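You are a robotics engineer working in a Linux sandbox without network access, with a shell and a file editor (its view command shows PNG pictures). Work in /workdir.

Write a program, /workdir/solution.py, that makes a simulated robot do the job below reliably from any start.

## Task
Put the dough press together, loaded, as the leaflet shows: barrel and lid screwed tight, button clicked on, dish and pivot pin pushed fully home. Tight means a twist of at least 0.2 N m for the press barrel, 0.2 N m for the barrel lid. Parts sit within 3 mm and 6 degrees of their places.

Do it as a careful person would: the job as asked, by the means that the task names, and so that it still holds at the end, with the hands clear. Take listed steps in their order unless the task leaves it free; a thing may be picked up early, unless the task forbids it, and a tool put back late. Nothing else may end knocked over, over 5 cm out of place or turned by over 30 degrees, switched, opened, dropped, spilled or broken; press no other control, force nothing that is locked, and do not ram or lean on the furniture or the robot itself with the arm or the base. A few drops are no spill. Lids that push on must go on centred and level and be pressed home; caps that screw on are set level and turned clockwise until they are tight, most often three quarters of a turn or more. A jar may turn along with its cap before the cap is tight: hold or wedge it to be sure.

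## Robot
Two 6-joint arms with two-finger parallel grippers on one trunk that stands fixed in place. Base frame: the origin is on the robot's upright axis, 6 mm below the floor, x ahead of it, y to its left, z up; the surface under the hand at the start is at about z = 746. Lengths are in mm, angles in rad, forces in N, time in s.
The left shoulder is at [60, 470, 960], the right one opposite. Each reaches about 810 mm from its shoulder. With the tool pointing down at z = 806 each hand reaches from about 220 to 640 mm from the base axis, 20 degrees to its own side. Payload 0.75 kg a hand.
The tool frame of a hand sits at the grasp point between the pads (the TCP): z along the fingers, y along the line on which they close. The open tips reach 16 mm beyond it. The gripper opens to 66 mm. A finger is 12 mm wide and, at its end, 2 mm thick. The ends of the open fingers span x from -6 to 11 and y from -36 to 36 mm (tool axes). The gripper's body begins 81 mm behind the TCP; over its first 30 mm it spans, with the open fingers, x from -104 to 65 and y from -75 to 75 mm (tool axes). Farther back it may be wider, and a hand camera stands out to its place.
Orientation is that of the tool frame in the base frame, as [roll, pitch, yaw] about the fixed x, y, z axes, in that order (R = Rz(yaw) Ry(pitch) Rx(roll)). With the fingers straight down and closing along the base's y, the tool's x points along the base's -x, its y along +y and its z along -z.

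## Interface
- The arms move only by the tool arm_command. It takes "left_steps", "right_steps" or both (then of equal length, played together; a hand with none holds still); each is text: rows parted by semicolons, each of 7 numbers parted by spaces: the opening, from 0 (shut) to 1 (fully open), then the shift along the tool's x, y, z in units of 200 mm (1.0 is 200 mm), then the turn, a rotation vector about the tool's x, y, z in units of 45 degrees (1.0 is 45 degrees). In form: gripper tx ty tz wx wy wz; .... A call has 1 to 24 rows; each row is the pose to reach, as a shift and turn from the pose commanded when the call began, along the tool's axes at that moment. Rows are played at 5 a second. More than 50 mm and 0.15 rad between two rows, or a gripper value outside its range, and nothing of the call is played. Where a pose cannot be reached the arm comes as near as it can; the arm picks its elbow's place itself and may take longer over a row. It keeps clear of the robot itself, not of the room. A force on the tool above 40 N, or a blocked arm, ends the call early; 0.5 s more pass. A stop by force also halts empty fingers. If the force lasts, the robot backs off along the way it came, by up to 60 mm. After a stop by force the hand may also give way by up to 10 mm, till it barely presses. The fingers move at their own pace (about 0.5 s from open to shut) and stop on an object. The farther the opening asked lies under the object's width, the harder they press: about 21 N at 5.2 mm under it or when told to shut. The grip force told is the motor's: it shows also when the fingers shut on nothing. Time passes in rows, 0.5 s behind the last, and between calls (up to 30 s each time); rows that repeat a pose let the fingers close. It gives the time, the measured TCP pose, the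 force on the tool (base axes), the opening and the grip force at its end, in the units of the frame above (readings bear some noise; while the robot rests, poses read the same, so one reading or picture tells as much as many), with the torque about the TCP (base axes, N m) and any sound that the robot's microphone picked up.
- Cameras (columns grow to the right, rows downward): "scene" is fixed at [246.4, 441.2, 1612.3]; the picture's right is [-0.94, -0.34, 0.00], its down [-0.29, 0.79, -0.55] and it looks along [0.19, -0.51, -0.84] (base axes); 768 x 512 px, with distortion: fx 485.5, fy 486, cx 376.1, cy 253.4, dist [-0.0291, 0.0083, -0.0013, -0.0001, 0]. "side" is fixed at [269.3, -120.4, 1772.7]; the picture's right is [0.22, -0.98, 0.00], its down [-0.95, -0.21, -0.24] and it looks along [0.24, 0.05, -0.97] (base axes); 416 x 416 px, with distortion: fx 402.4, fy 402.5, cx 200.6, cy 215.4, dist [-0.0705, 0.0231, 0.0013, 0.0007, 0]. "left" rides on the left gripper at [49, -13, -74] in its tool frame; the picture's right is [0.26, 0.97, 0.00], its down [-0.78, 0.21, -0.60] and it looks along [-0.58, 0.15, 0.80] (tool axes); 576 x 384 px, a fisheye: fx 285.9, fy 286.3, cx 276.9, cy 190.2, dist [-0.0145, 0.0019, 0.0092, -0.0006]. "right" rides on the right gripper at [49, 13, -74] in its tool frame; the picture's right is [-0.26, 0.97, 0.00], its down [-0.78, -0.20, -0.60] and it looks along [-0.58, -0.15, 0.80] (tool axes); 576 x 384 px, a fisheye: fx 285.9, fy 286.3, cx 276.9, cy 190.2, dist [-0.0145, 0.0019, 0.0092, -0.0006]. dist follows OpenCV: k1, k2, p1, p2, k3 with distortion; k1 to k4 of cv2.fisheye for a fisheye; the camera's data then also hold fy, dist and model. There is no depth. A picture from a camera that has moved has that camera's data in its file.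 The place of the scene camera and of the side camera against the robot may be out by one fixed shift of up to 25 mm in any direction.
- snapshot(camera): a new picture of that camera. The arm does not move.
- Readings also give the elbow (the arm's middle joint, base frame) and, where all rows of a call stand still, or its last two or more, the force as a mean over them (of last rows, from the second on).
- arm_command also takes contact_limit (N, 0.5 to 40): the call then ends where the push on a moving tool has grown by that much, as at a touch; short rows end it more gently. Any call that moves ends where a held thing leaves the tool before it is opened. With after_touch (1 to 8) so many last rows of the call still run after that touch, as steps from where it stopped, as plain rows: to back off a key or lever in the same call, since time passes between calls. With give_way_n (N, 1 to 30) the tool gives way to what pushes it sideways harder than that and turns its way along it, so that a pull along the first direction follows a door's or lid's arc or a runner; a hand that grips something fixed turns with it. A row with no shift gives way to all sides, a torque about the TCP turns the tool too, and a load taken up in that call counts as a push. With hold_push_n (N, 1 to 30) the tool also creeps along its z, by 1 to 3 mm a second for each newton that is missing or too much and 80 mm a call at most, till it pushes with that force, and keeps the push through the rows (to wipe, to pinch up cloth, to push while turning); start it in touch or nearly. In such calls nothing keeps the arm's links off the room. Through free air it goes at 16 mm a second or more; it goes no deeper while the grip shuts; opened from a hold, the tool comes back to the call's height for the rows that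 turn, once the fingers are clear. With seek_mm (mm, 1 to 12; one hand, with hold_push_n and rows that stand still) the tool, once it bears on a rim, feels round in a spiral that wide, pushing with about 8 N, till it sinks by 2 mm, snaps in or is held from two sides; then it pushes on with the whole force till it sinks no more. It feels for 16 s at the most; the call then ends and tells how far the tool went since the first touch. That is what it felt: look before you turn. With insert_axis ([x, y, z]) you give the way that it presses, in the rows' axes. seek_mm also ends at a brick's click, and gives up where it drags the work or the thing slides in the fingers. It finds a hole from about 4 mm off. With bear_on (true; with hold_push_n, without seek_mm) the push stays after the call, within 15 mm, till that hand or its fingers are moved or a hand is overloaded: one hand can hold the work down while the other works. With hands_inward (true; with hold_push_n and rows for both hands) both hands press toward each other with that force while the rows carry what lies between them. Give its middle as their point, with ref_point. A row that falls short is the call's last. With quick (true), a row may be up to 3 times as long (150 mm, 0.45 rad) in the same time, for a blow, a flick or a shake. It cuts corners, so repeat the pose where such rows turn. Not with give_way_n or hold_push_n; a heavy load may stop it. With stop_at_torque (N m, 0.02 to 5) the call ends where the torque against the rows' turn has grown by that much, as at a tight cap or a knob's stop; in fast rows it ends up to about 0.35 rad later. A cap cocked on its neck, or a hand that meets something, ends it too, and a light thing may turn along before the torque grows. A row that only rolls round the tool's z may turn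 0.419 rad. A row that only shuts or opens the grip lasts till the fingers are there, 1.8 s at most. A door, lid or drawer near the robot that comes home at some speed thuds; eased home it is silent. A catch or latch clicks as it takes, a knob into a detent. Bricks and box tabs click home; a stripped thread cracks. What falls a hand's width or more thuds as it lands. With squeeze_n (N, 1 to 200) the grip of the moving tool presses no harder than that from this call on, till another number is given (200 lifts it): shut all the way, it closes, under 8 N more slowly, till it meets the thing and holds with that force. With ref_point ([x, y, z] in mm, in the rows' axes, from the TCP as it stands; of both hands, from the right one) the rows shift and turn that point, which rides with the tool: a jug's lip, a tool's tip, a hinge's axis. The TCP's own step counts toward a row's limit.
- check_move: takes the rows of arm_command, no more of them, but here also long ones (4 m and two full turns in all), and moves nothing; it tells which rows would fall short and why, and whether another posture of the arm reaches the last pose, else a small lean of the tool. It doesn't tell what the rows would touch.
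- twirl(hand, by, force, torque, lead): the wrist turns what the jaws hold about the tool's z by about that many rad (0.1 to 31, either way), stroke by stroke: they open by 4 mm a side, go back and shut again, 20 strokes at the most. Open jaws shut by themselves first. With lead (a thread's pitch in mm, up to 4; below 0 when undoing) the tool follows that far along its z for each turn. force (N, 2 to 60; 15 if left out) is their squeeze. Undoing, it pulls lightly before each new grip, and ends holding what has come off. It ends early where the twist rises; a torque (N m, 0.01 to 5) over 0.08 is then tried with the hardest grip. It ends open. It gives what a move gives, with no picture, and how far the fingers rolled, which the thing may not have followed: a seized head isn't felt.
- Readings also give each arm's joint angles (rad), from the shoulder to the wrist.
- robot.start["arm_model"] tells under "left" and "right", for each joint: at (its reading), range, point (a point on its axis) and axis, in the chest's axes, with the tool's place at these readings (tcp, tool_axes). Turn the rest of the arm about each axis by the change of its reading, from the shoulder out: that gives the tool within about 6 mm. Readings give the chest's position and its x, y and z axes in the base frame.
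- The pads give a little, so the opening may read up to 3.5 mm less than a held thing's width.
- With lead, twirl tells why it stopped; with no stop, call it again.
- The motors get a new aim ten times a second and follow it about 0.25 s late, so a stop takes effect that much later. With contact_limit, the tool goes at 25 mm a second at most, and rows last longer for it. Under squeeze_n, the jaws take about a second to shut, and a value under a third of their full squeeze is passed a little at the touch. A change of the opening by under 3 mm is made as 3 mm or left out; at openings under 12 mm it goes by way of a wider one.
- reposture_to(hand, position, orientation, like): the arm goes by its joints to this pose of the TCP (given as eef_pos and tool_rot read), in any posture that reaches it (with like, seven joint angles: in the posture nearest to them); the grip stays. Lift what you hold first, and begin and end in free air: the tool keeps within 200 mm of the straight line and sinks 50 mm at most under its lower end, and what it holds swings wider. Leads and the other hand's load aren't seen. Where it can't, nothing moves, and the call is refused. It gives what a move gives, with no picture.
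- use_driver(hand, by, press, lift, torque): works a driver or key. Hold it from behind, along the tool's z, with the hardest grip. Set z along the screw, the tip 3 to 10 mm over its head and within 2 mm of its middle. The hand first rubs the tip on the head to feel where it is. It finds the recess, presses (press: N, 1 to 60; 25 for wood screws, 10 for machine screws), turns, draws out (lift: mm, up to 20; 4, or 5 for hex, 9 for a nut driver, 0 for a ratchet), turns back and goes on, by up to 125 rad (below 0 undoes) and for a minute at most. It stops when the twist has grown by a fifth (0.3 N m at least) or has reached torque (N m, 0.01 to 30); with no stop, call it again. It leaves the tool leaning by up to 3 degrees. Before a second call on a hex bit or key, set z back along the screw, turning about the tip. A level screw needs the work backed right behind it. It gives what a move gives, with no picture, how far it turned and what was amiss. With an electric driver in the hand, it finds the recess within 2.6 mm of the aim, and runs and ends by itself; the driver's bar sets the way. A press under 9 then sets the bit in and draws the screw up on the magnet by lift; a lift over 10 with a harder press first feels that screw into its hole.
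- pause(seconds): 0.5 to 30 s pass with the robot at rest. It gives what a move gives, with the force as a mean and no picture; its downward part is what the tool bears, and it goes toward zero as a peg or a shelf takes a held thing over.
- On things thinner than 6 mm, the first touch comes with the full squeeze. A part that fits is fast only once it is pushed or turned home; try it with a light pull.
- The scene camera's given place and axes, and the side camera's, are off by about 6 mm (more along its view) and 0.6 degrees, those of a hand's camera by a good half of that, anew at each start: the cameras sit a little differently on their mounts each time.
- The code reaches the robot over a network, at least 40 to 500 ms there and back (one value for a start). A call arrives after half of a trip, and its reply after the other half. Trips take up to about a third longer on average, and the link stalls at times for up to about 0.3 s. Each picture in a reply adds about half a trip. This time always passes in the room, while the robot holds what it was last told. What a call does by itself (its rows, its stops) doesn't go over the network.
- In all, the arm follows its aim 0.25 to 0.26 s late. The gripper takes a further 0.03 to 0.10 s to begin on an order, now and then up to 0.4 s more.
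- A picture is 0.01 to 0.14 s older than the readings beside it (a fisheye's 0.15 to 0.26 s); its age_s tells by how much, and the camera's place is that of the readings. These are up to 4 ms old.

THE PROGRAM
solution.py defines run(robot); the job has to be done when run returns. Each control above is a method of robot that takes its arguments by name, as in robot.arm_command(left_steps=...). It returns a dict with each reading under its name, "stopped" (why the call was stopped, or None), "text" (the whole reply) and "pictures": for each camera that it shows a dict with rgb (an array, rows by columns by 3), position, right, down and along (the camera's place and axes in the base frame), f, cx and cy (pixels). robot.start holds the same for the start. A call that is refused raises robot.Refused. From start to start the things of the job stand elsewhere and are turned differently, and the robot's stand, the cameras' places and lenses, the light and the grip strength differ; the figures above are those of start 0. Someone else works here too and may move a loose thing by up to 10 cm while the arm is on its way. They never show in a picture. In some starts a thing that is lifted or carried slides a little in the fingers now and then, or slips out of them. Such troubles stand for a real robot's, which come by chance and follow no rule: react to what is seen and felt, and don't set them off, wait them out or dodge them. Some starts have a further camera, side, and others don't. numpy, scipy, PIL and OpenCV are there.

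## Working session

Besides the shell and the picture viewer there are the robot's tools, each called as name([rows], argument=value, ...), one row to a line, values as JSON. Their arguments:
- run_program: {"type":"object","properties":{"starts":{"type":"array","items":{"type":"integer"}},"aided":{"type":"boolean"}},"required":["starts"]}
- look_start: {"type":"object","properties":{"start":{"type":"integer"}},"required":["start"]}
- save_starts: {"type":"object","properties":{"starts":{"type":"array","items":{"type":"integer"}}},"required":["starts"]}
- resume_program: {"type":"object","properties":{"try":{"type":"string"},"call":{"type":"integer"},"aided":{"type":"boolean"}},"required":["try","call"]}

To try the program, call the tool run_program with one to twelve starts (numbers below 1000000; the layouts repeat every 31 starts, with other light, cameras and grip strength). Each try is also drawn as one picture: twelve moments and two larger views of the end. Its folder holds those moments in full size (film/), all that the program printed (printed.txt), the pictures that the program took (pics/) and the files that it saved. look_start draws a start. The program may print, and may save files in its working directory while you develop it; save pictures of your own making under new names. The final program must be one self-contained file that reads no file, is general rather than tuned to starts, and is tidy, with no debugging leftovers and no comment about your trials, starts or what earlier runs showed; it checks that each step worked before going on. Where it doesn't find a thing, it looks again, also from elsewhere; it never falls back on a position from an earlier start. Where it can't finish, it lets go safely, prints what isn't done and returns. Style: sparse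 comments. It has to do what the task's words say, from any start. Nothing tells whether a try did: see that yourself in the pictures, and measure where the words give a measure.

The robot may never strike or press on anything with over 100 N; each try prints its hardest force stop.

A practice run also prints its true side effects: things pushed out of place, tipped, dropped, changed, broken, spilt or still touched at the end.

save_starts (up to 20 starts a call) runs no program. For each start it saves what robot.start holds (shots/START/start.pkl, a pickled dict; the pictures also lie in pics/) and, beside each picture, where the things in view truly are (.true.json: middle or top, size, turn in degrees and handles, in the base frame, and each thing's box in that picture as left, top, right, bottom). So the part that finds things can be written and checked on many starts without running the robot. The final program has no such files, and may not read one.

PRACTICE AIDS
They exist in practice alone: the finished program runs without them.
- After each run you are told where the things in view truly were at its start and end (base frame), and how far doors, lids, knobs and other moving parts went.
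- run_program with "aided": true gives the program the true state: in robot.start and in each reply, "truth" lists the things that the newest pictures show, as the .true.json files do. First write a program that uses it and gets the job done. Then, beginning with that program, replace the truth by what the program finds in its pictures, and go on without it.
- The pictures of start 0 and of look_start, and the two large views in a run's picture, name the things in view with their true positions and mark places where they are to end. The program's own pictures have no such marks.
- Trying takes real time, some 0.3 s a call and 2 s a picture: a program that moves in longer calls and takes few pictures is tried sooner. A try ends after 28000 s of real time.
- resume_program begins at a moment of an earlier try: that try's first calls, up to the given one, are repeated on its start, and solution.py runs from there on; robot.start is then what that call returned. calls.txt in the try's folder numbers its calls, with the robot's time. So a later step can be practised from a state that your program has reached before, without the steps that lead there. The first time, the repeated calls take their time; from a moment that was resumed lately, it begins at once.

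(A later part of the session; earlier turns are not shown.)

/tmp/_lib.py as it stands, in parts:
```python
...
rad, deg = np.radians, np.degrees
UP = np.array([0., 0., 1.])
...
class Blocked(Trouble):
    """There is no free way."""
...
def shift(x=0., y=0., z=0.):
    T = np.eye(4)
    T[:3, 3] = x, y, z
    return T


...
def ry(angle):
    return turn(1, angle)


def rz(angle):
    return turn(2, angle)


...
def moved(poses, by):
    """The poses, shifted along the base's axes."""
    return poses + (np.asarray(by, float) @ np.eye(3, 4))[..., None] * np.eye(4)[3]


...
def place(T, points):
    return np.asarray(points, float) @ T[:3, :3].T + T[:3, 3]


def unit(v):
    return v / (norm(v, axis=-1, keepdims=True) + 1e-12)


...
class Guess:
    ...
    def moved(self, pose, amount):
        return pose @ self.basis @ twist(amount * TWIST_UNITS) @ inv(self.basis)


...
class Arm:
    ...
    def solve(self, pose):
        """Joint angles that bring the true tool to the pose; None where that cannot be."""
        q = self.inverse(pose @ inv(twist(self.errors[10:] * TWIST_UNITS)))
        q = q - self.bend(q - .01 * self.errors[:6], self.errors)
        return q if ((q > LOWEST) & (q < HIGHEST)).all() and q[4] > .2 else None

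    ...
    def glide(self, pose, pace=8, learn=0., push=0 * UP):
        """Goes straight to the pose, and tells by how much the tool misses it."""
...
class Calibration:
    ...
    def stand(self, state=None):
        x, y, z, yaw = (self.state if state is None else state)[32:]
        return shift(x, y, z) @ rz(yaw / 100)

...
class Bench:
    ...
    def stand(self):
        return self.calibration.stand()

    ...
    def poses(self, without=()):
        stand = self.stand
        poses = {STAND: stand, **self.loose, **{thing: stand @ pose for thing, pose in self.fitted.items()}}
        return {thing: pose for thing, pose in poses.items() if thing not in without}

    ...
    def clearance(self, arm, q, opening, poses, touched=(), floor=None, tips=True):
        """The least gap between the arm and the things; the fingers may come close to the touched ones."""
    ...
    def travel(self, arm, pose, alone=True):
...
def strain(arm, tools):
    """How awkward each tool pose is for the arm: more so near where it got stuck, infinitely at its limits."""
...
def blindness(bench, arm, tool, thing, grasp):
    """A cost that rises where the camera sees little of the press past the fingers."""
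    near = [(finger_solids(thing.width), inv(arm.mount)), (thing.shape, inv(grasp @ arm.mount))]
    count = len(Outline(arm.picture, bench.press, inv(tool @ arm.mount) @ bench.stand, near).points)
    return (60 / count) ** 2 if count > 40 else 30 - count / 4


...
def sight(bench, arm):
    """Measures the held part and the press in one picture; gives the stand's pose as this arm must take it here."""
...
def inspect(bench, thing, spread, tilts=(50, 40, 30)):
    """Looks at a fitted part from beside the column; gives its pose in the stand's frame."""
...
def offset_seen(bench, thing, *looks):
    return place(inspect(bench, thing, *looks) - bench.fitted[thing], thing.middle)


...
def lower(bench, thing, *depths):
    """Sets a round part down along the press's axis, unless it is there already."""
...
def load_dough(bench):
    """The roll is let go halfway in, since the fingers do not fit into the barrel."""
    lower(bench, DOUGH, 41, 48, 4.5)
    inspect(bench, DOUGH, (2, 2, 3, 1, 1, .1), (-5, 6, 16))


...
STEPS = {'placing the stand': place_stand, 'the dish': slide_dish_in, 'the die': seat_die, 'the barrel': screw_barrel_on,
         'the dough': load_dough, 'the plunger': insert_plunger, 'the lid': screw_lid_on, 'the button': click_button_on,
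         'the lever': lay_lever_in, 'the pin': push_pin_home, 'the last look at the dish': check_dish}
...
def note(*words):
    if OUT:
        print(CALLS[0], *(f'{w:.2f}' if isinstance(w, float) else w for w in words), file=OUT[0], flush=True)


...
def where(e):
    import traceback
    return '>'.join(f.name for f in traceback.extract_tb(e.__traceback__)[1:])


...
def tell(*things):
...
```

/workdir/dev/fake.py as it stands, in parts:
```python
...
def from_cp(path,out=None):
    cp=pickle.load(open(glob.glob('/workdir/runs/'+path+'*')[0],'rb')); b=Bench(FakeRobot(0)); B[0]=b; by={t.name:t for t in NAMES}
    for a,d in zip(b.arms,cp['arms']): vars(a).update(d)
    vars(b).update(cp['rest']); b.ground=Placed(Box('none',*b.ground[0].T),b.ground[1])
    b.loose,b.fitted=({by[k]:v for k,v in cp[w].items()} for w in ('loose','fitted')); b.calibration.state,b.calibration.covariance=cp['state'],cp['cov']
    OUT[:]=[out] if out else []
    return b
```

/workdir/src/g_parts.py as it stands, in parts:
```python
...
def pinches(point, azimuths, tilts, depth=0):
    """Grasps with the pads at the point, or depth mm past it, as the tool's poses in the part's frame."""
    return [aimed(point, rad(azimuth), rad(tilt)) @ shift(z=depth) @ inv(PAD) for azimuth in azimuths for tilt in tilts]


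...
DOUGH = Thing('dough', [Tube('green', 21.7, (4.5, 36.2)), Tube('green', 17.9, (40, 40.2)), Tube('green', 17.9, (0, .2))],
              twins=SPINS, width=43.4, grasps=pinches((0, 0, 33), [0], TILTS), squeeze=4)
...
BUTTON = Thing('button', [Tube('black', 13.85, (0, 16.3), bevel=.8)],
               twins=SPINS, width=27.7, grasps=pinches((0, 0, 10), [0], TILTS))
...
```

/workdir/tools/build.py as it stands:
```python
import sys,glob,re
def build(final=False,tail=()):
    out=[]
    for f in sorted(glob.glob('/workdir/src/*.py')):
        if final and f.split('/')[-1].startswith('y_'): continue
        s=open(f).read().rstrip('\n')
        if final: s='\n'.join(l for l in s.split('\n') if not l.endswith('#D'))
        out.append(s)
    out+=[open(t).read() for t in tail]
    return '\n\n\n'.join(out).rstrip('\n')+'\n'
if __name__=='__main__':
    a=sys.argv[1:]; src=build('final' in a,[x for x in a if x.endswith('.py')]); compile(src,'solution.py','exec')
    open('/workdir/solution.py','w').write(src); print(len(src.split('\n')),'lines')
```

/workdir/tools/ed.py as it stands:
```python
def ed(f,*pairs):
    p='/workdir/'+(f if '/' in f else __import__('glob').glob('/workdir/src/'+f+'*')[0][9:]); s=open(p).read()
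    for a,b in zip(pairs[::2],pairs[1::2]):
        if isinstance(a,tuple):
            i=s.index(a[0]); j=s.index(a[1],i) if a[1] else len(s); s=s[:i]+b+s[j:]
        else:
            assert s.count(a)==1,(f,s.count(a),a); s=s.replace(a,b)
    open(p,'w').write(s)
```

```bash
cd /workdir && grep -v "fit \|TRUE stand" runs/078_start150/out.txt | cut -c1-170
```

```text
0 RESUME load_dough 725.30 725.30 2.40
411 ===== x
413 travel left [353.15  76.76 962.41] q [-0.94  0.55  1.1   0.01  1.59 -0.06] vias 0 miss [ 0.83 -0.7   0.04] w 66.00 
414 SEEN dough [ 1.75 -1.77  0.2 ] [ 0.02  0.05 -0.  ] 0.92
414 TRUE dough [  2.4  -2.2 100. ] yaw -38 tilt 0 [ 80. 120.]
415 travel left [354.52  62.22 928.78] q [-0.95  0.55  1.21  0.01  1.39  1.  ] vias 0 miss [-0.77  0.09 -0.14] w 33.00 
417 glide left [354.77  62.59 909.9 ] miss [-0.57 -0.62  2.7 ] [-0.5  -0.17 -0.02] F [ 0.7 -1.9  4.1] [ 0.2   0.16 -0.04] w 0.00 
418 glide left [354.75  62.7  891.9 ] miss [-0.11  0.54  0.61] [-0.08  0.09  0.12] F [ 1.4 -1.1  3.4] [0.13 0.14 0.04] w 0.00 
419 glide left [354.74  62.73 886.9 ] miss [0.21 0.11 0.29] [-0.08  0.09 -0.1 ] F [ 0.  -1.3  3.3] [0.12 0.18 0.04] w 0.00 
420 glide left [354.74  62.74 883.9 ] miss [ 0.52 -0.31  0.38] [-0.12 -0.02 -0.1 ] F [ 0.2 -2.5  3.4] [0.17 0.19 0.02] w 0.00 
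420 TRUE dough [  2.4  -2.2 100. ] yaw -38 tilt 0 [ 80. 120.]
421 glide left [356.14  63.27 883.9 ] miss [-0.48 -0.63 -0.33] [-0.01 -0.06 -0.1 ] F [-6.1  8.8 -0.3] [-0.01  0.05  0.03] w 0.00 
421 TRUE dough [  2.   -1.3 100. ] yaw -38 tilt 0 [ 80. 120.]
422 glide left [357.55  63.79 883.9 ] miss [ 0.02 -1.54 -0.53] [-0.05 -0.17  0.01] F [-6.9  8.8 -0.2] [-0.15  0.    0.04] w 0.00 
422 TRUE dough [  2.   -1.3 100. ] yaw -37 tilt 0 [ 80. 120.]
424 glide left [357.56  63.76 889.9 ] miss [-0.31 -0.1  -0.81] [ 0.05 -0.21  0.01] F [ 0.5 -1.3 -4.1] [-0.2  -0.09  0.02] w 0.00 
424 TRUE dough [  2.   -1.3 100. ] yaw -37 tilt 0 [ 80. 120.]
425 glide left [354.79  62.47 928.9 ] miss [ 0.36  0.84 -2.  ] [ 0.08 -0.1  -0.15] F [-0.1  0.2 -4.6] [-0.22 -0.07 -0.03] w 0.00 
425 DRAG 0 3 [ 1.75 -1.77  0.  ]
426 travel left [353.21  76.39 962.4 ] q [-0.94  0.55  1.1   0.01  1.59 -0.06] vias 0 miss [-0.22  0.03  2.8 ] w 65.80 
427 SEEN dough [ 1.76 -1.44  0.18] [0.03 0.05 0.  ] 0.96
427 TRUE dough [  2.   -1.3 100. ] yaw -37 tilt 0 [ 80. 120.]
428 travel left [355.18  61.69 928.76] q [-0.95  0.55  1.21  0.01  1.39  1.  ] vias 0 miss [-1.37 -0.35  0.78] w 33.00 
430 glide left [355.17  61.9  909.77] miss [-1.01  0.49  0.2 ] [-0.07  0.03  0.13] F [ 1.3 -2.3  3.5] [0.14 0.14 0.06] w 0.00 
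431 glide left [355.17  62.03 891.77] miss [-0.74 -0.39 -0.3 ] [0.04 0.08 0.04] F [ 2.2 -1.8  3.4] [0.14 0.15 0.05] w 0.00 
432 glide left [355.17  62.06 886.77] miss [ 0.05  0.31 -0.09] [ 0.04  0.1  -0.25] F [ 1.7 -1.6  2.3] [0.14 0.16 0.03] w 0.00 
433 glide left [355.17  62.09 882.77] miss [ 0.26 -0.12  0.01] [-0.05  0.02  0.16] F [ 2.4 -2.5  3.7] [0.19 0.16 0.  ] w 0.00 
433 TRUE dough [  2.   -1.3 100. ] yaw -37 tilt 0 [ 80. 120.]
434 glide left [356.51  62.76 882.78] miss [ 0.12 -2.07  0.21] [-0.16 -0.24  0.04] F [-6.1  8.   0.1] [-0.18 -0.06  0.  ] w 0.00 
434 TRUE dough [  2.9  -0.9 100. ] yaw -37 tilt 0 [ 80. 120.]
435 glide left [357.86  63.42 882.78] miss [ 0.38 -2.42  0.2 ] [-0.16 -0.24  0.15] F [-3.4  7.5 -0.5] [-0.13 -0.02  0.04] w 0.00 
435 TRUE dough [  2.9  -0.9 100. ] yaw -37 tilt 0 [ 80. 120.]
437 glide left [357.86  63.38 889.78] miss [ 0.16  0.02 -2.21] [0.25 0.02 0.15] F [-1.4  0.2 -4.1] [-0.2  -0.11  0.04] w 0.00 
437 TRUE dough [  2.9  -0.9 100. ] yaw -37 tilt 0 [ 80. 120.]
438 glide left [355.17  61.78 928.77] miss [ 0.84  0.08 -1.38] [ 0.2  -0.08 -0.01] F [-0.5  0.6 -4.5] [-0.19 -0.11 -0.03] w 0.00 
438 DRAG 1 3 [ 1.76 -1.44  0.  ]
439 travel left [353.29  76.61 962.38] q [-0.94  0.55  1.1   0.01  1.59 -0.06] vias 0 miss [-0.05  0.25  0.12] w 66.00 
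440 SEEN dough [ 1.62 -0.99  0.24] [0.03 0.06 0.  ] 0.91
440 TRUE dough [  2.9  -0.9 100. ] yaw -37 tilt 0 [ 80. 120.]
441 travel left [355.9   60.78 928.75] q [-0.95  0.56  1.2   0.01  1.4   1.  ] vias 0 miss [-0.24 -0.4  -0.92] w 33.00 
443 glide left [356.44  61.65 909.97] miss [ 0.07 -0.5   0.21] [-0.29 -0.12  0.05] F [ 1.1 -1.4  3.4] [0.18 0.17 0.01] w 0.00 
444 glide left [356.44  61.76 891.97] miss [ 1.2   0.96 -1.28] [ 0.23 -0.07 -0.04] F [ 0.3 -0.8  2. ] [0.1  0.08 0.05] w 0.00 
445 glide left [356.44  61.79 886.97] miss [0.52 0.32 0.32] [ 0.07 -0.01 -0.04] F [ 0.7 -1.6  4.1] [ 0.18  0.09 -0.03] w 0.00 
446 glide left [356.44  61.82 881.97] miss [ 0.53 -0.52  1.51] [-0.08 -0.08 -0.03] F [ 2.1 -1.4  9.5] [ 0.21  0.11 -0.03] w 0.00 
446 TRUE dough [  2.9  -0.9 100. ] yaw -37 tilt 0 [ 80. 120.]
447 glide left [358.1   62.95 881.98] miss [-0.32 -1.24  1.41] [-0.18 -0.04 -0.03] F [ 1.1 -3.   7.6] [0.21 0.05 0.01] w 0.00 
447 TRUE dough [  2.9  -0.9 100. ] yaw -37 tilt 0 [ 80. 120.]
448 glide left [359.75  64.08 881.99] miss [-1.37 -1.45  1.3 ] [-0.14  0.07 -0.03] F [ 0.4 -2.   3.4] [0.21 0.11 0.  ] w 0.00 
448 TRUE dough [  2.9  -0.9 100. ] yaw -37 tilt 0 [ 80. 120.]
450 glide left [359.75  64.02 889.99] miss [-1.28 -0.6  -0.59] [0.05 0.24 0.08] F [ 0.1 -0.2 -5.8] [-0.22 -0.06  0.01] w 0.00 
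450 TRUE dough [  2.9  -0.9 100. ] yaw -37 tilt 0 [ 80. 120.]
451 glide left [356.44  61.52 928.97] miss [-1.39  0.25 -0.06] [-0.01  0.14 -0.08] F [ 1.4 -0.6 -4.7] [-0.21 -0.1   0.01] w 0.00 
451 DRAG 2 4 [ 1.62 -0.99  0.  ]
452 travel left [353.14  76.45 962.37] q [-0.94  0.55  1.1   0.01  1.59 -0.06] vias 0 miss [-0.38 -0.25  1.73] w 65.80 
453 SEEN dough [ 1.71 -0.95  0.16] [0.03 0.03 0.  ] 0.73
453 TRUE dough [  2.9  -0.9 100. ] yaw -37 tilt 0 [ 80. 120.]
454 travel left [356.26  60.83 928.75] q [-0.95  0.56  1.2   0.01  1.4   1.  ] vias 0 miss [ 1.05 -0.39  0.51] w 32.80 
456 glide left [356.36  60.99 909.78] miss [-0.01 -0.4   1.63] [-0.3   0.04  0.  ] F [ 1.8 -2.   4. ] [0.13 0.19 0.05] w 0.00 
457 glide left [356.36  61.08 891.78] miss [ 0.32  0.85 -3.18] [ 0.43  0.   -0.2 ] F [-3.9  6.4  0. ] [-0.19 -0.09  0.02] w 0.00 
458 glide left [356.36  61.11 886.78] miss [ 0.14 -0.17 -0.46] [-0.05 -0.12 -0.2 ] F [ 1.9 -1.6  2.7] [ 0.2   0.07 -0.05] w 0.00 
459 glide left [356.36  61.14 880.78] miss [ 0.05 -0.31  1.64] [-0.2  -0.18 -0.2 ] F [ 1.6 -1.6 10. ] [0.27 0.09 0.01] w 0.00 
459 TRUE dough [ 2.9 -0.9 99. ] yaw -37 tilt 0 [ 79. 119.]
460 glide left [358.37  62.63 880.78] miss [-1.46 -0.9   1.02] [-0.07 -0.17 -0.08] F [-0.5  0.   1.7] [0.14 0.14 0.01] w 0.00 
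460 TRUE dough [ 2.9 -0.9 99. ] yaw -37 tilt 0 [ 79. 119.]
461 glide left [360.38  64.12 880.79] miss [-2.56 -1.38  1.22] [-0.15 -0.08 -0.08] F [-0.4  0.   2.8] [0.1  0.1  0.04] w 0.00 
461 TRUE dough [ 2.9 -0.9 99. ] yaw -37 tilt 0 [ 79. 119.]
463 glide left [360.38  64.07 889.79] miss [-1.67 -0.21 -1.87] [0.01 0.04 0.03] F [-0.6  0.  -4.7] [-0.15 -0.07  0.04] w 0.00 
463 TRUE dough [  2.9  -0.9 100. ] yaw -37 tilt 0 [ 80. 120.]
464 glide left [356.36  60.88 928.78] miss [-0.66  0.53 -0.64] [-0.04 -0.06 -0.13] F [ 0.1  1.  -4. ] [-0.21 -0.09  0.  ] w 0.00 
464 DRAG 3 5 [ 1.71 -0.95  0.  ]
465 travel left [353.35  76.79 962.36] q [-0.94  0.55  1.1   0.01  1.59 -0.06] vias 0 miss [-0.48 -0.35  0.87] w 66.00 
466 SEEN dough [ 1.67 -0.97  0.2 ] [0.02 0.05 0.  ] 0.90
466 TRUE dough [  2.9  -0.9 100. ] yaw -37 tilt 0 [ 80. 120.]
467 travel left [356.05  60.7  928.74] q [-0.95  0.56  1.2   0.01  1.4   1.  ] vias 0 miss [-0.43 -0.55  1.54] w 33.00 
469 glide left [356.47  61.05 910.18] miss [-0.3   0.46  1.04] [-0.15  0.14  0.11] F [ 1.  -1.4  4.2] [0.19 0.17 0.02] w 0.00 
470 glide left [356.46  61.17 892.18] miss [ 0.86 -0.98  1.58] [-0.13  0.01 -0.1 ] F [ 1.5 -1.5  3.9] [0.14 0.14 0.04] w 0.00 
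471 glide left [356.45  61.21 887.18] miss [ 0.38 -0.23  0.56] [-0.13  0.01 -0.1 ] F [ 1.8 -1.2  3.4] [0.15 0.21 0.01] w 0.00 
472 glide left [356.45  61.24 882.68] miss [-0.01  0.32  0.35] [-0.15 -0.04 -0.09] F [ 1.2 -0.9  3. ] [ 0.16  0.19 -0.02] w 0.00 
472 TRUE dough [  2.9  -0.9 100. ] yaw -37 tilt 0 [ 80. 120.]
473 glide left [359.3   63.27 882.7 ] miss [-1.45  0.21 -0.36] [-0.12  0.01 -0.09] F [ 1.  -1.9  3.3] [0.2  0.17 0.06] w 0.00 
473 TRUE dough [ 2.9 -0.9 99. ] yaw -37 tilt 0 [ 79. 119.]
474 glide left [362.15  65.3  882.71] miss [-1.8   0.2  -0.27] [-0.12  0.    0.03] F [-1.7  0.7  1.7] [0.04 0.02 0.01] w 0.00 
474 TRUE dough [ 2.  -1.3 99. ] yaw -37 tilt 0 [ 79. 119.]
476 glide left [362.16  65.25 890.21] miss [ 0.17  1.18 -1.29] [ 0.45 -0.1  -0.09] F [-0.5 -0.2 -4.6] [-0.18 -0.16  0.  ] w 0.00 
476 TRUE dough [  2.   -1.3 100. ] yaw -37 tilt 0 [ 80. 120.]
477 glide left [356.49  60.91 929.18] miss [ 0.52  0.94 -1.06] [ 0.43 -0.09 -0.2 ] F [-0.1  0.6 -5. ] [-0.15 -0.18  0.01] w 0.00 
477 DRAG 1.50 7 [ 1.67 -0.97  0.  ]
478 travel left [353.23  76.51 962.36] q [-0.94  0.55  1.1   0.01  1.59 -0.06] vias 0 miss [-0.45 -0.65 -0.  ] w 66.00 
479 SEEN dough [ 1.5  -0.88  0.17] [0.02 0.03 0.  ] 0.79
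479 TRUE dough [  2.   -1.3 100. ] yaw -37 tilt 0 [ 80. 120.]
480 CHECKPOINT _once 826.30 cpu 4.76
481 travel left [380.   440.   977.74] q [-0.11 -0.19  2.08  0.03  1.1  -0.16] vias 0 miss [-0.45  0.47  0.15] w 66.00 
482 FINAL
482 TRUE dish [  1.5 -21.4  24. ] yaw -180 tilt 0 [15. 32.]
482 TRUE die [ 1.2  0.5 73. ] yaw 43 tilt 0 [65. 80.]
482 TRUE barrel [  0.3   0.1 101. ] yaw 146 tilt 0 [ 63. 139.]
482 TRUE dough [  2.   -1.3 100. ] yaw -37 tilt 0 [ 80. 120.]
482 TRUE plunger [324. 108.  29.] yaw -140 tilt 0 [ 0. 57.]
482 TRUE lid [265.9  29.1  10. ] yaw 5 tilt 0 [ 1. 20.]
482 TRUE button [196.7 -16.5   9. ] yaw -115 tilt 0 [ 0. 17.]
482 TRUE lever [142.4 289.2  12. ] yaw 6 tilt 2 [-6. 29.]
482 TRUE pin [137.9 156.9  14. ] yaw -12 tilt 89 [ 2. 27.]
```

```bash
cd /workdir && cat src/h_bench.py; cat dev/plan_all.py; cat dev/fake.py
```

```text
# ---------------------------------------------------------------- the workplace and moving about in it

TABLE = 746.
PLATFORM = Box('none', (-300, 179), (-700, 700), (0, 838))


def easing(q, towards):
    """Two short steps that start or end a swing gently."""
    step = (towards - q) * min(.4, .1 / (abs(towards - q) * [2, 2, 2, 1, 1, .5] + 1e-6).max())
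    return [q + step / 3, q + step]


class Bench:
    """Where things are: loose ones in the base frame, fitted ones in the stand's.

    The whim shifts viewpoints and parking spots, so that a new attempt differs from the last.
    """

    def __init__(self, robot):
        self.robot, self.loose, self.fitted, self.ground, self.wrong_ends = robot, {}, {}, None, []
        self.arms = self.left, self.right = [Arm(robot, side) for side in ('left', 'right')]
        self.left.partner, self.right.partner = self.right, self.left
        self.calibration = Calibration(self.arms, shift(2000, 0, TABLE))
        self.whims, self.whim = itertools.cycle([(0, 0), (-30, -30), (20, 50), (-50, 70), (40, -60)]), (0, 0)

    @property
    def stand(self):
        return self.calibration.stand()

    @property
    def table(self):
        return self.calibration.state[34]

    @property
    def press(self):
        """The stand's shape with the large parts that are fitted to it."""
        return STAND.shape + [solid for thing in (BARREL, LID) if thing in self.fitted for solid in placed(thing.shape, self.fitted[thing])]

    def poses(self, without=()):
        stand = self.stand
        poses = {STAND: stand, **self.loose, **{thing: stand @ pose for thing, pose in self.fitted.items()}}
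        return {thing: pose for thing, pose in poses.items() if thing not in without}

    def supposing(self, stand, without=()):
        """A copy for planning, with the stand elsewhere."""
        other = copy.copy(self)
        other.calibration, other.loose = Calibration(self.arms, stand), self.poses([STAND, *self.fitted, *without])
        return other

    def clearance(self, arm, q, opening, poses, touched=(), floor=None, tips=True):
        """The least gap between the arm and the things; the fingers may come close to the touched ones."""
        if q is None:
            return -np.inf
        tool, chain = arm.tool(q), arm.links(q)
        fingers, palm = place(tool, finger_points(opening, tips)), place(tool, PALM_POINTS)
        as_read = place(chain[-1], np.r_[finger_points(opening), PALM_POINTS])
        forearm = np.linspace(chain[2][:3, 3], chain[3][:3, 3], 10)
        gaps = [palm[:, 2].min() - self.table - 12, PLATFORM.gap(as_read).min() - 1,
                norm((as_read - arm.shoulder)[:, :2], axis=1).min() - 55]
        if floor is not None:
            if arm.held:
                fingers = np.r_[fingers, place(tool @ arm.hold, arm.held.points)]
                gaps.append(PLATFORM.gap(fingers).min())
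            gaps.append(fingers[:, 2].min() - self.table - floor)
        for thing, pose in poses.items():
            gaps.append(thing.gap(pose, palm if thing in touched else np.r_[palm, fingers], 30))
            if thing.radius > 90:
                gaps.append(thing.gap(pose, forearm, 70) - 35)
        return min(gaps)

    def route(self, arm, goal, margin):
        """Joint vectors to pass on the way to the goal, as low as keeps clear of everything; None if there is no way."""
        poses = {**self.poses(), HAND: arm.partner.tool()}

        def room(q):
            return self.clearance(arm, q, max(arm.width, arm.opening), poses, floor=15)

        def raised(q, up, back, side):
            return np.clip(q + [side, -up - back, 1.7 * back, 0, up - .7 * back, 0], np.r_[LOWEST[:4], .25, -3], HIGHEST)

        need = min(margin, room(arm.q) - 1.5, room(goal) - 1.5)
        lifts = [(0, 0, 0), (.1, 0, 0), (.2, 0, 0), (.35, 0, 0), (.1, .3, 0), (.3, .3, 0), (.5, .2, 0)]
        lifts += [(up, back, side) for up, back in ((.03, 0), (.12, .1), (.25, .2), (.45, .05)) for side in (-.15, .15)]
        starts, ends = ([raised(q, *lift) for lift in lifts] for q in (arm.q, goal))

        def free(a, b):
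            samples = np.linspace(a, b, 2 + int(abs(b - a) @ [40, 40, 25, 14, 14, 8]))
            return all(room(q) > need for start in range(4) for q in samples[start::4])

        leave, arrive = functools.cache(lambda i: free(arm.q, starts[i])), functools.cache(lambda i: free(ends[i], goal))
        for i, j in sorted(itertools.product(range(len(lifts)), repeat=2), key=lambda pair: np.abs([lifts[k] for k in pair]).sum()):
            if leave(i) and arrive(j) and free(starts[i], ends[j]):
                return [starts[i]] * (i > 0) + [ends[j]] * (j > 0) + [goal]
        return None

    def travel(self, arm, pose, alone=True):
        goal = arm.reach(pose)
        if alone:
            self.park(arm.partner)
        arm.recover()
        way = self.route(arm, goal, 14) or self.route(arm, goal, 6)
        if not way:
            arm.stops.append(pose)
            raise Blocked(f'no free way for the {arm.side} arm')
        off, on = easing(arm.q, way[0]), easing(goal, ([arm.q] + way)[-2])
        arm.free, arm.haven, arm.seat = True, None, None
        arm.follow(off + [q for q in way[:-1] for _ in range(2)] + on[::-1] + [goal], learn=.2)
        arm.haven = pose
        note('travel', arm.side, pose[:3, 3], 'q', goal, 'vias', len(way) - 1, 'miss', arm.tool()[:3, 3] - pose[:3, 3], 'w', arm.width, sound(arm.reply))  #D

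    def park(self, arm):
        """Swings the arm out to its own side."""
        if arm.q[0] * arm.sign > .25:
            self.travel(arm, aimed((380, -440 * arm.sign, self.table + 230), 0, rad(10)), alone=False)
import sys; sys.path.insert(0,'/workdir/dev')
from fake import *
import io,traceback
from multiprocessing import Pool
def brief(text):
    out=[]
    for l in text.split('\n'):
        w=l.split()
        if 'ASIDE' in l: out.append('~'+w[2][:3])
        if 'DRAW' in l: out.append('<'+w[2][:3])
        if 'FETCH' in l: out.append('%s(%s%.0f %.1f)'%(w[2][:3],w[3][0],float(w[5]),float(w[9])))
        if 'PLAN' in l: out.append('T' if "('tow'" in w[4:5][0:1]+[''] or (w[4:] and 'tow' in w[4]) else 'S' if w[4:] else '.')
    return ' '.join(out)
def one(n):
    o=io.StringIO(); b=fake(n,o); t=time.time(); t1=t
    try:
        for a in b.arms: a.restart(a.solve(aimed((340,-440*a.sign,1060),0,0)))
        for s in list(STEPS.values())[:1 if os.environ.get('S') else None]:
            s(b)
            if s is place_stand:
                t1=time.time()
                if n>92:
                    g=np.random.default_rng(n); b.calibration.state[32:]+=g.normal(size=4)*[7,7,0,5]
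        r='ok'
    except Trouble as e: r=str(e)+' @'+where(e)
    if os.environ.get('V'): print('\n'.join(l for l in o.getvalue().split('\n') if any(k in l for k in ('PLAN','ASIDE','DRAW','FETCH','hand'))))
    print(n,r,'%.0f+%.0fs sim %.0f'%(t1-t,time.time()-t1,CLOCK[0]),np.r_[b.stand[:2,3],deg(heading(b.stand))].round().astype(int),brief(o.getvalue()),flush=True)
    return None if r=='ok' else top(b,f'{n} {r}')
A=[int(a) for a in sys.argv[1:]] or range(31)
if len(A)==1: I=[one(A[0])]
else:
    with Pool(2) as p: I=p.map(one,A,1)
I=[i for i in I if i is not None]
if I: mont(I[:9],3,'/workdir/v/m.png')
import sys; sys.path.insert(0,'/workdir/tools')
import L
from L import *
CLOCK=[0.]
def _send(self,orders,**o):
    last=self.order
    for q in orders:
        d=untwist(inv(self.links(last)[-1])@self.links(q)[-1]); CLOCK[0]+=.2*max(1,np.ceil(norm(d[:3])/47),np.ceil(norm(d[3:])/.145)); last=q
    CLOCK[0]+=.8
    self.order=orders[-1]; self.q=self.aim; self.torque=.5*(not WRONG[0])
    if self.opening: self.width=self.opening
    elif not self.held:
        p=(self.tool()@PAD)[:3,3][None]; P=B[0].poses([PLUNGER,DOUGH]*(LID in B[0].fitted))
        t=min((t for t in P if t.width),key=lambda t:t.gap(P[t],p)); self.width=t.width if t.gap(P[t],p)<5 else 0
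def _restart(self,q): self.q=self.aim=self.order=q
class FF:
    score=merit=1.;count=100
class FV:
    def __init__(s,bench,arm): s.bench,s.arm=bench,arm; CLOCK[0]+=.8; PICS[0]+=1; WRONG[0]&=not bench.wrong_ends
    camera=np.eye(4)
    def find(s,shape,pose,*a,**k): f=FF(); f.world=f.pose=pose; return f
    def find_press(s,*a,**k): return s.find(0,s.bench.stand)
    def find_held(s,*a,**k): return FF()
B=[None]; PICS=[0]; WRONG=[False]
Arm.send=_send; Arm.restart=_restart; L.View=FV; Calibration.update=lambda *a:True
def fake(n,out=None):
    b=Bench(FakeRobot(n%31)); B[0]=b; CLOCK[0]=0; PICS[0]=0; WRONG[0]=n%2==1
    P=true_poses(truth(n%31)); r=np.random.default_rng(n)
    if LEAFLET not in P: P[LEAFLET]=LEAF[n%31] if n%31 in LEAF else shift(max(place(p,t.points)[:,0].max() for t,p in P.items())+22,P[STAND][1,3],P[STAND][2,3])
    if n>30:
        for _ in range(200):
            S=shift(*r.uniform(-70,70,2))@P[STAND]
            if min(footprint_gap(STAND,S,place(p,t.points)).min() for t,p in P.items() if t is not STAND)>10: P[STAND]=S; break
    if n>61:
        P={t:shift(*r.normal(size=2)*2)@p for t,p in true_poses(truth(n%31)).items()}|{LEAFLET:P[LEAFLET]}; g=shift(*r.normal(size=2)*6); P={t:g@p for t,p in P.items()}
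        P[BARREL]=P[BARREL]@(FLIP if r.random()<.5 else np.eye(4))
    b.calibration=Calibration(b.arms,P.pop(STAND))
    if n>61:
        for a in b.arms: a.errors[:6]=r.normal(size=6)*[1,.5,.5,3,3,3]
    b.loose=P; b.ground=ground_of(b)
    OUT[:]=[out] if out else []
    return b
LEAF=pickle.load(open('/workdir/dev/leaf.pkl','rb'))
def top(b,label='',sc=.55):
    im=np.full((int(620*sc),int(1000*sc),3),255,np.uint8); f=lambda P:np.c_[(520-P[:,1])*sc,(790-P[:,0])*sc].astype(np.int32)
    g=np.array([(x,y,0) for x in range(170,790,10) for y in range(-480,520,10)])
    for u in f(g[b.ground.gap(g)<0]): cv2.circle(im,tuple(int(v) for v in u),3,(230,230,230),-1)
    for t,p in b.poses().items():
        P=f(place(p,t.points)); cv2.polylines(im,[cv2.convexHull(P)],True,(0,0,200) if t is STAND else (0,0,0),1); cv2.putText(im,t.name[:3],tuple(int(v) for v in P.mean(0)-[10,0]),0,.35,(200,0,0))
    cv2.polylines(im,[cv2.convexHull(f(place(b.stand,COLUMN.points)))],True,(0,0,200),1)
    for a in b.arms:
        cv2.polylines(im,[f(np.array([T[:3,3] for T in a.links(a.q)]))],False,(0,150,0),1)
    cv2.putText(im,label,(5,12),0,.45,(0,0,0)); return im
_jab=Arm.jab
def jab(s,by,rows): _jab(s,by,rows); s.heard+='snap'
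Arm.jab=jab
def from_cp(path,out=None):
    cp=pickle.load(open(glob.glob('/workdir/runs/'+path+'*')[0],'rb')); b=Bench(FakeRobot(0)); B[0]=b; by={t.name:t for t in NAMES}
    for a,d in zip(b.arms,cp['arms']): vars(a).update(d)
    vars(b).update(cp['rest']); b.ground=Placed(Box('none',*b.ground[0].T),b.ground[1])
    b.loose,b.fitted=({by[k]:v for k,v in cp[w].items()} for w in ('loose','fitted')); b.calibration.state,b.calibration.covariance=cp['state'],cp['cov']
    OUT[:]=[out] if out else []
    return b
```

```bash
cd /workdir && cat > dev/wedge.py <<'EOF'
import sys; sys.path.insert(0,'/workdir/dev')
from fake import *
from collections import Counter
W=10
def wedging(bench, th):
    opts=[]
    for arm,turn,lean,side,tilt in itertools.product(bench.arms,(0,-15,15,-30,30),(0,6,14),(90,270),(0,10)):
        tool=rz(rad(th+turn))@shift(25,0,117)@ry(rad(-lean))@pinches((W/2,0,0),[side],[tilt],-5)[0]
        tools=bench.stand@moved(tool,np.outer([0,40],UP))
        opts.append((strain(arm,tools).max()+(turn/30)**2+abs(lean-6)/12+tilt/10,arm,tools,(abs(turn),lean,tilt)))
    for c,arm,tools,k in sorted(opts,key=first):
        if c==np.inf: break
        if bench.clearance(arm,arm.solve(tools[0]),W,bench.poses(),bench.fitted)>3: return k,c,blindness(bench,arm,tools[1],BUTTON,BUTTON.grasps[0])
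    return None,0,0
C={}
for f in sorted(glob.glob('/workdir/runs/0[67]*/cp_*load_dough.pkl'))[::2]:
    b=from_cp(f[len('/workdir/runs/'):])
    for th in range(0,360,20): C.setdefault(th,[]).append(wedging(b,th))
for th,v in C.items(): print(th,Counter(k for k,_,_ in v).most_common(),'%.1f %.1f'%(max(c for _,c,_ in v),max(c for _,_,c in v)))
EOF
time python3 dev/wedge.py
```

```text
0 [((0, 6, 0), 37)] 0.9 0.0
20 [((15, 6, 0), 37)] 1.2 0.0
40 [((15, 6, 0), 34), ((0, 0, 0), 2), ((0, 6, 10), 1)] 1.4 0.0
60 [((0, 6, 0), 35), ((15, 6, 0), 2)] 1.1 0.0
80 [((0, 6, 0), 37)] 1.0 0.0
100 [((0, 6, 0), 37)] 1.1 0.0
120 [((0, 6, 0), 36), ((0, 6, 10), 1)] 1.2 0.0
140 [((15, 6, 0), 35), ((15, 0, 0), 1), ((0, 0, 0), 1)] 1.1 0.0
160 [((15, 6, 0), 35), ((0, 0, 0), 2)] 0.8 0.0
180 [((0, 6, 0), 36), ((0, 0, 0), 1)] 0.7 0.0
200 [((15, 6, 0), 35), ((0, 0, 0), 2)] 0.7 0.0
220 [((15, 6, 0), 35), ((0, 0, 0), 2)] 0.7 0.0
240 [((0, 6, 0), 37)] 0.7 0.0
260 [((0, 6, 0), 37)] 0.5 0.0
280 [((0, 6, 0), 37)] 0.4 0.0
300 [((0, 6, 0), 37)] 0.5 0.0
320 [((15, 6, 0), 34), ((0, 0, 0), 3)] 0.7 0.0
340 [((15, 6, 0), 37)] 1.1 0.0
real	0m21.238s
user	0m20.481s
sys	0m0.278s
```

```bash
cd /workdir && python3 - <<'EOF'
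import sys; sys.path.insert(0,'tools')
from ed import ed
ed('k_', '''def load_dough(bench):
    """The roll is let go halfway in, since the fingers do not fit into the barrel."""
    lower(bench, DOUGH, 41, 48, 4.5)
    inspect(bench, DOUGH, (2, 2, 3, 1, 1, .1), (-5, 6, 16))
''', '''def straddling(bench, offset):
    """The cost, the arm and the tool's pose in the stand's frame that put a fingertip between the dough and the barrel's wall."""
    options = [(np.inf, None, None)]
    for arm, turn, lean, touch in itertools.product(bench.arms, range(-30, 31, 10), (6, 3), pinches((5, 0, 0), (90, 270), [0], -5)):
        tool = rz(np.arctan2(offset[1], offset[0]) + rad(turn)) @ shift(25, 0, 116.5) @ ry(rad(-lean)) @ touch
        if bench.clearance(arm, arm.solve(bench.stand @ tool), 10, bench.poses(), bench.fitted) > 3:
            options.append((strain(arm, bench.stand @ moved(tool, np.outer([0, 45], UP))).max() + abs(turn) / 30 - lean / 4, arm, tool))
    return min(options, key=first)


def edge_dough_in(bench, offset, by):
    _, arm, tool = straddling(bench, offset)
    if arm is None:
        raise Blocked('the dough is out of reach')
    arm.opening, inward = 10, -unit(tool[:3, 3] * [1, 1, 0])
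    bench.travel(arm, bench.stand @ moved(tool, 45 * UP))
    stand = sight(bench, arm)
    for gap, height in ((3.5, 28), (2.5, 8), (0, 6), (0, 0), (by, 0), (by, 8), (3.5, 45)):
        arm.glide(stand @ moved(tool, gap * inward + height * UP), 2 + height / 8, .4 * (height > 7))
        tell(DOUGH)  #D


def load_dough(bench):
    """The roll is let go halfway in, since the open fingers do not fit into the barrel; it may land against the wall."""
    lower(bench, DOUGH, 41, 48, 4.5)
    for by in (1, 2, 2.5, 3):
        offset = offset_seen(bench, DOUGH, (2, 2, 1, .5, .5, .1), (-5, 6, 16))
        if norm(offset[:2]) < 2.3:
            return
        edge_dough_in(bench, offset, by)
''')
EOF
cat > dev/t_drag.py <<'EOF'
def dough_off(bench):
    return offset_seen(bench, DOUGH, (2, 2, 1, .5, .5, .1), (-5, 6, 16)) * [1, 1, 0]

def experiment(bench):
    off = dough_off(bench)
    for n, th in enumerate((200, 0, 90, 270, 180, 45, 135, 225, 315)):
        edge_dough_in(bench, off, n % 3); new = dough_off(bench)
        note('CENTRED by', n % 3, off, norm(off), '->', new, norm(new))
        edge_dough_in(bench, -place(rz(rad(th)), (1, 0, 0)), 4.5); off = dough_off(bench)
for k in list(STEPS)[5:]: del STEPS[k]
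def _once(bench):
    try: experiment(bench)
    except Exception as e: note('ERR', repr(e), where(e))
STEPS['x'] = _once
EOF
python3 tools/build.py dev/t_run.py dev/t_drag.py
```

```text
2462 lines
```

resume_program(try="074_start150", call=411, aided=true)

```text
start 150: the program ran to its end; ended at 1044 s after 204 calls; force stops 0; side effects: none; picture: runs/079_start150/film.png
truly, at the start (base frame, mm): dough press stand middle [512.0, 53.0, 851.0], turned 156.0 degrees; catch dish middle [355.0, 345.0, 757.0], turned 25.0 degrees; noodle die middle [329.0, 93.0, 756.0], turned -178.0 degrees; dough roll middle [479.0, 257.0, 773.0], turned -93.0 degrees; plunger middle [320.0, -271.0, 777.0], turned 105.0 degrees; press lever middle [561.0, -183.0, 760.0], turned -109.0 degrees; pivot pin middle [443.0, -124.0, 762.0], turned -126.0 degrees; press barrel middle [286.0, 229.0, 777.0], turned 15.0 degrees; barrel lid middle [273.0, -185.0, 758.0], turned -110.0 degrees; thrust button middle [310.0, -18.0, 757.0], turned 130.0 degrees; pin cradle middle [440.0, -123.0, 756.0], turned -125.0 degrees; dough saucer middle [479.0, 257.0, 755.0], turned -93.0 degrees
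truly, at the end (base frame, mm): dough press stand middle [343.0, 44.0, 851.0], turned -115.0 degrees; catch dish middle [338.0, 71.0, 772.0], turned 65.0 degrees; dough roll middle [356.0, 64.0, 848.0], turned -154.0 degrees; plunger middle [320.0, -271.0, 777.0], turned 105.0 degrees; press lever middle [561.0, -183.0, 760.0], turned -109.0 degrees; pivot pin middle [443.0, -123.0, 762.0], turned -127.0 degrees; press barrel middle [357.0, 63.0, 849.0], turned 31.0 degrees; barrel lid middle [273.0, -185.0, 758.0], turned -110.0 degrees; thrust button middle [261.0, -103.0, 757.0], turned 130.0 degrees; folded teal t-shirt middle [469.0, 552.0, 778.0]; pink tray middle [323.0, -533.0, 763.0], turned -92.0 degrees; folded grey t-shirt middle [463.0, 546.0, 758.0]; blue tiffin tin middle [525.0, -447.0, 769.0], turned -2.0 degrees; dough saucer middle [479.0, 257.0, 755.0], turned -93.0 degrees; tiffin lid middle [518.0, -607.0, 762.0], turned -92.0 degrees; pin cradle middle [440.0, -123.0, 756.0], turned -125.0 degrees
```

```bash
cd /workdir && grep "CENTRED\|ERR\|STOP" runs/079_start150/out.txt | cut -c1-170; grep -v "fit \|TRUE stand" runs/079_start150/out.txt | head -60 | cut -c1-150
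```

```text
425 CENTRED by 0 [ 1.75 -2.02  0.  ] 2.68 -> [ 1.69 -1.75  0.  ] 2.43
447 CENTRED by 1 [-1.58 -1.68  0.  ] 2.31 -> [-0.7  -0.68  0.  ] 0.98
469 CENTRED by 2 [ 1.63 -0.96  0.  ] 1.89 -> [ 1.09 -0.23  0.  ] 1.12
491 CENTRED by 0 [1.03 1.75 0.  ] 2.03 -> [-0.5  -0.41  0.  ] 0.65
513 CENTRED by 1 [-0.7  -3.01  0.  ] 3.08 -> [-0.4  -1.61  0.  ] 1.66
535 CENTRED by 2 [-1.74 -1.93  0.  ] 2.60 -> [0.12 0.24 0.  ] 0.27
557 CENTRED by 0 [1.48 1.52 0.  ] 2.12 -> [-0.25 -0.45  0.  ] 0.52
579 CENTRED by 1 [-1.58  0.68  0.  ] 1.72 -> [-0.22 -0.74  0.  ] 0.78
601 CENTRED by 2 [-1.96 -2.14  0.  ] 2.90 -> [-0.99 -1.06  0.  ] 1.45
0 RESUME load_dough 725.30 725.30 2.40
411 ===== x
413 travel left [353.15  76.76 962.41] q [-0.94  0.55  1.1   0.01  1.59 -0.06] vias 0 miss [ 0.71 -0.58 -0.31] w 66.00 
414 SEEN dough [ 1.75 -2.02  0.72] [0.06 0.12 0.  ] 0.95
414 TRUE dough [  2.4  -2.2 100. ] yaw -38 tilt 0 [ 80. 120.]
415 travel left [337.8   57.3  925.71] q [-0.95  0.56  1.21 -0.09  1.42  0.31] vias 0 miss [ 0.66  0.98 -0.55] w 10.40 
417 glide left [341.22  58.8  909.21] miss [-0.8  -0.03  1.82] [-0.29 -0.3  -0.23] F [ 0.5 -2.1  4.1] [ 0.26  0.08 -0.07] w 10.40 
417 TRUE dough [  2.4  -2.2 100. ] yaw -38 tilt 0 [ 80. 120.]
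418 glide left [340.29  58.45 889.2 ] miss [0.09 0.28 0.55] [-0.18  0.1   0.02] F [ 2.2 -2.   3.7] [ 0.17  0.09 -0.03] w 10.40 
418 TRUE dough [  2.4  -2.2 100. ] yaw -38 tilt 0 [ 80. 120.]
419 glide left [338.01  57.44 887.2 ] miss [ 0.47 -0.04 -0.16] [-0.14 -0.01  0.03] F [ 0.7 -1.7  3.3] [ 0.11  0.17 -0.03] w 10.40 
419 TRUE dough [  2.4  -2.2 100. ] yaw -38 tilt 0 [ 80. 120.]
420 glide left [338.01  57.46 881.2 ] miss [ 0.59 -0.46  1.22] [-0.12 -0.06  0.14] F [ 0.1 -2.3  3.7] [ 0.2   0.14 -0.02] w 10.10 
420 TRUE dough [  2.   -1.3 100. ] yaw -38 tilt 0 [ 80. 120.]
421 glide left [338.01  57.46 881.2 ] miss [ 0.59 -0.46  1.22] [-0.12 -0.06  0.14] F [ 1.1 -1.5  3.7] [ 0.19  0.14 -0.04] w 10.10 
421 TRUE dough [  2.   -1.3 100. ] yaw -38 tilt 0 [ 80. 120.]
422 glide left [338.01  57.44 889.2 ] miss [ 0.16  0.66 -1.77] [ 0.04 -0.   -0.09] F [ 0.3  0.5 -5.1] [-0.23 -0.09  0.01] w 10.40 
422 TRUE dough [  2.   -1.3 100. ] yaw -37 tilt 0 [ 80. 120.]
423 glide left [341.22  58.75 926.21] miss [-0.96  0.17 -0.59] [ 0.3   0.07 -0.04] F [-0.6 -0.2 -3.8] [-0.2  -0.09  0.02] w 10.40 
423 TRUE dough [  2.   -1.3 100. ] yaw -37 tilt 0 [ 80. 120.]
424 travel left [353.14  76.74 962.4 ] q [-0.94  0.55  1.1   0.01  1.59 -0.06] vias 0 miss [ 0.77 -0.54  0.19] w 66.00 
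425 SEEN dough [ 1.69 -1.75  0.41] [0.06 0.11 0.  ] 0.95
425 TRUE dough [  2.   -1.3 100. ] yaw -37 tilt 0 [ 80. 120.]
425 CENTRED by 0 [ 1.75 -2.02  0.  ] 2.68 -> [ 1.69 -1.75  0.  ] 2.43
426 travel left [355.57  41.35 925.7 ] q [-0.94  0.58  1.17 -0.08  1.35 -0.54] vias 0 miss [-0.5   0.34 -0.09] w 10.40 
428 glide left [356.9   45.02 908.69] miss [ 1.04 -0.54  1.18] [-0.12  0.03 -0.04] F [ 0.8 -0.8  3.8] [0.13 0.14 0.  ] w 10.40 
428 TRUE dough [  2.   -1.3 100. ] yaw -37 tilt 0 [ 80. 120.]
429 glide left [356.63  44.07 888.69] miss [ 0.48 -0.33  0.02] [-0.13 -0.03  0.1 ] F [ 1.8 -2.1  3.4] [0.14 0.13 0.02] w 10.40 
429 TRUE dough [  2.   -1.3 100. ] yaw -37 tilt 0 [ 80. 120.]
430 glide left [355.91  41.68 886.69] miss [0.58 0.15 0.2 ] [ 0.1  -0.23  0.21] F [-5.3 10.4  0. ] [-0.13 -0.04  0.03] w 10.40 
430 TRUE dough [  2.   -1.3 100. ] yaw -37 tilt 0 [ 80. 120.]
431 glide left [355.92  41.68 880.69] miss [-0.5   0.83  1.09] [-0.02 -0.06  0.28] F [0.8 0.8 2.6] [ 0.19  0.1  -0.02] w 10.40 
431 TRUE dough [  2.   -1.3 100. ] yaw -38 tilt 0 [ 80. 120.]
432 glide left [357.22  45.99 880.69] miss [-0.59 -1.07  0.39] [0.02 0.04 0.28] F [  7.1 -10.3  -0.4] [ 0.07  0.07 -0.01] w 10.10 
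432 TRUE dough [ -1.1  -1.7 100. ] yaw -38 tilt 0 [ 80. 120.]
433 glide left [357.21  45.99 888.69] miss [-0.2  -0.65 -0.9 ] [0.18 0.29 0.27] F [-1.1 -0.1 -4.5] [-0.19 -0.11  0.04] w 10.40 
433 TRUE dough [ -1.1  -1.7 100. ] yaw -38 tilt 0 [ 80. 120.]
434 glide left [356.88  45.02 925.69] miss [0.29 0.3  1.02] [ 0.09 -0.05  0.17] F [ 1.7  1.7 -4.8] [-0.21 -0.05  0.02] w 10.40 
434 TRUE dough [ -1.1  -1.7 100. ] yaw -38 tilt 0 [ 80. 120.]
435 travel left [353.16  76.57 962.39] q [-0.94  0.55  1.1   0.01  1.59 -0.06] vias 0 miss [-0.62  0.48 -0.08] w 66.00 
436 SEEN dough [-1.58 -1.68  0.49] [ 0.08 -0.04  0.  ] 0.90
436 TRUE dough [ -1.5  -0.8 100. ] yaw -39 tilt 0 [ 80. 120.]
437 travel left [356.87  93.33 925.7 ] q [-0.92  0.54  1.24  0.04  1.48 -1.35] vias 0 miss [-1.15 -0.47  0.94] w 10.40 
439 glide left [357.81  88.99 909.19] miss [0.36 0.37 0.81] [-0.21  0.02 -0.06] F [ 2.  -1.4  3.9] [ 0.17  0.14 -0.02] w 10.40 
439 TRUE dough [ -1.5  -0.8 100. ] yaw -39 tilt 0 [ 80. 120.]
440 glide left [357.6   89.94 889.18] miss [-0.69 -0.13 -0.25] [-0.15  0.04 -0.03] F [ 1.4 -1.9  3.8] [0.15 0.13 0.  ] w 10.40 
440 TRUE dough [ -1.5  -0.8 100. ] yaw -39 tilt 0 [ 80. 120.]
441 glide left [356.97  92.36 887.18] miss [ 0.43  0.15 -0.57] [ 0.21 -0.05 -0.02] F [ 5.2 -8.5 -1.7] [0.01 0.03 0.05] w 10.40 
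441 TRUE dough [ -1.5  -0.8 100. ] yaw -39 tilt 0 [ 80. 120.]
442 glide left [356.99  92.35 881.18] miss [0.42 0.54 0.53] [ 0.   -0.27 -0.02] F [-0.3 -0.6  3.7] [0.12 0.12 0.01] w 10.40 
442 TRUE dough [ -1.5  -0.8 100. ] yaw -39 tilt 0 [ 80. 120.]
443 glide left [357.24  91.39 881.18] miss [ 0.07  1.24 -0.11] [ 0.16 -0.09 -0.12] F [-5.3  8.1  0.6] [-0.11 -0.07 -0.02] w 10.40 
443 TRUE dough [ -1.1   0.6 100. ] yaw -39 tilt 0 [ 80. 120.]
444 glide left [357.22  91.39 889.18] miss [-0.43  0.41 -0.88] [ 0.31  0.   -0.14] F [-0.8  1.  -5.1] [-0.19 -0.12 -0.05] w 10.40 
444 TRUE dough [ -1.1   0.6 100. ] yaw -39 tilt 0 [ 80. 120.]
445 glide left [357.76  89.01 926.19] miss [-0.05 -0.02 -0.38] [ 0.29 -0.12 -0.13] F [ 0.4  0.4 -4.7] [-0.17 -0.18 -0.05] w 10.40 
445 TRUE dough [ -1.1   0.6 100. ] yaw -39 tilt 0 [ 80. 120.]
446 travel left [353.21  73.67 962.38] q [-0.94  0.56  1.08  0.01  1.6  -0.06] vias 0 miss [ 0.17 -0.2  -2.17] w 65.80 
447 SEEN dough [-0.7  -0.68  0.59] [0.05 0.03 0.  ] 0.75
447 TRUE dough [ -1.1   0.6 100. ] yaw -39 tilt 0 [ 80. 120.]
```

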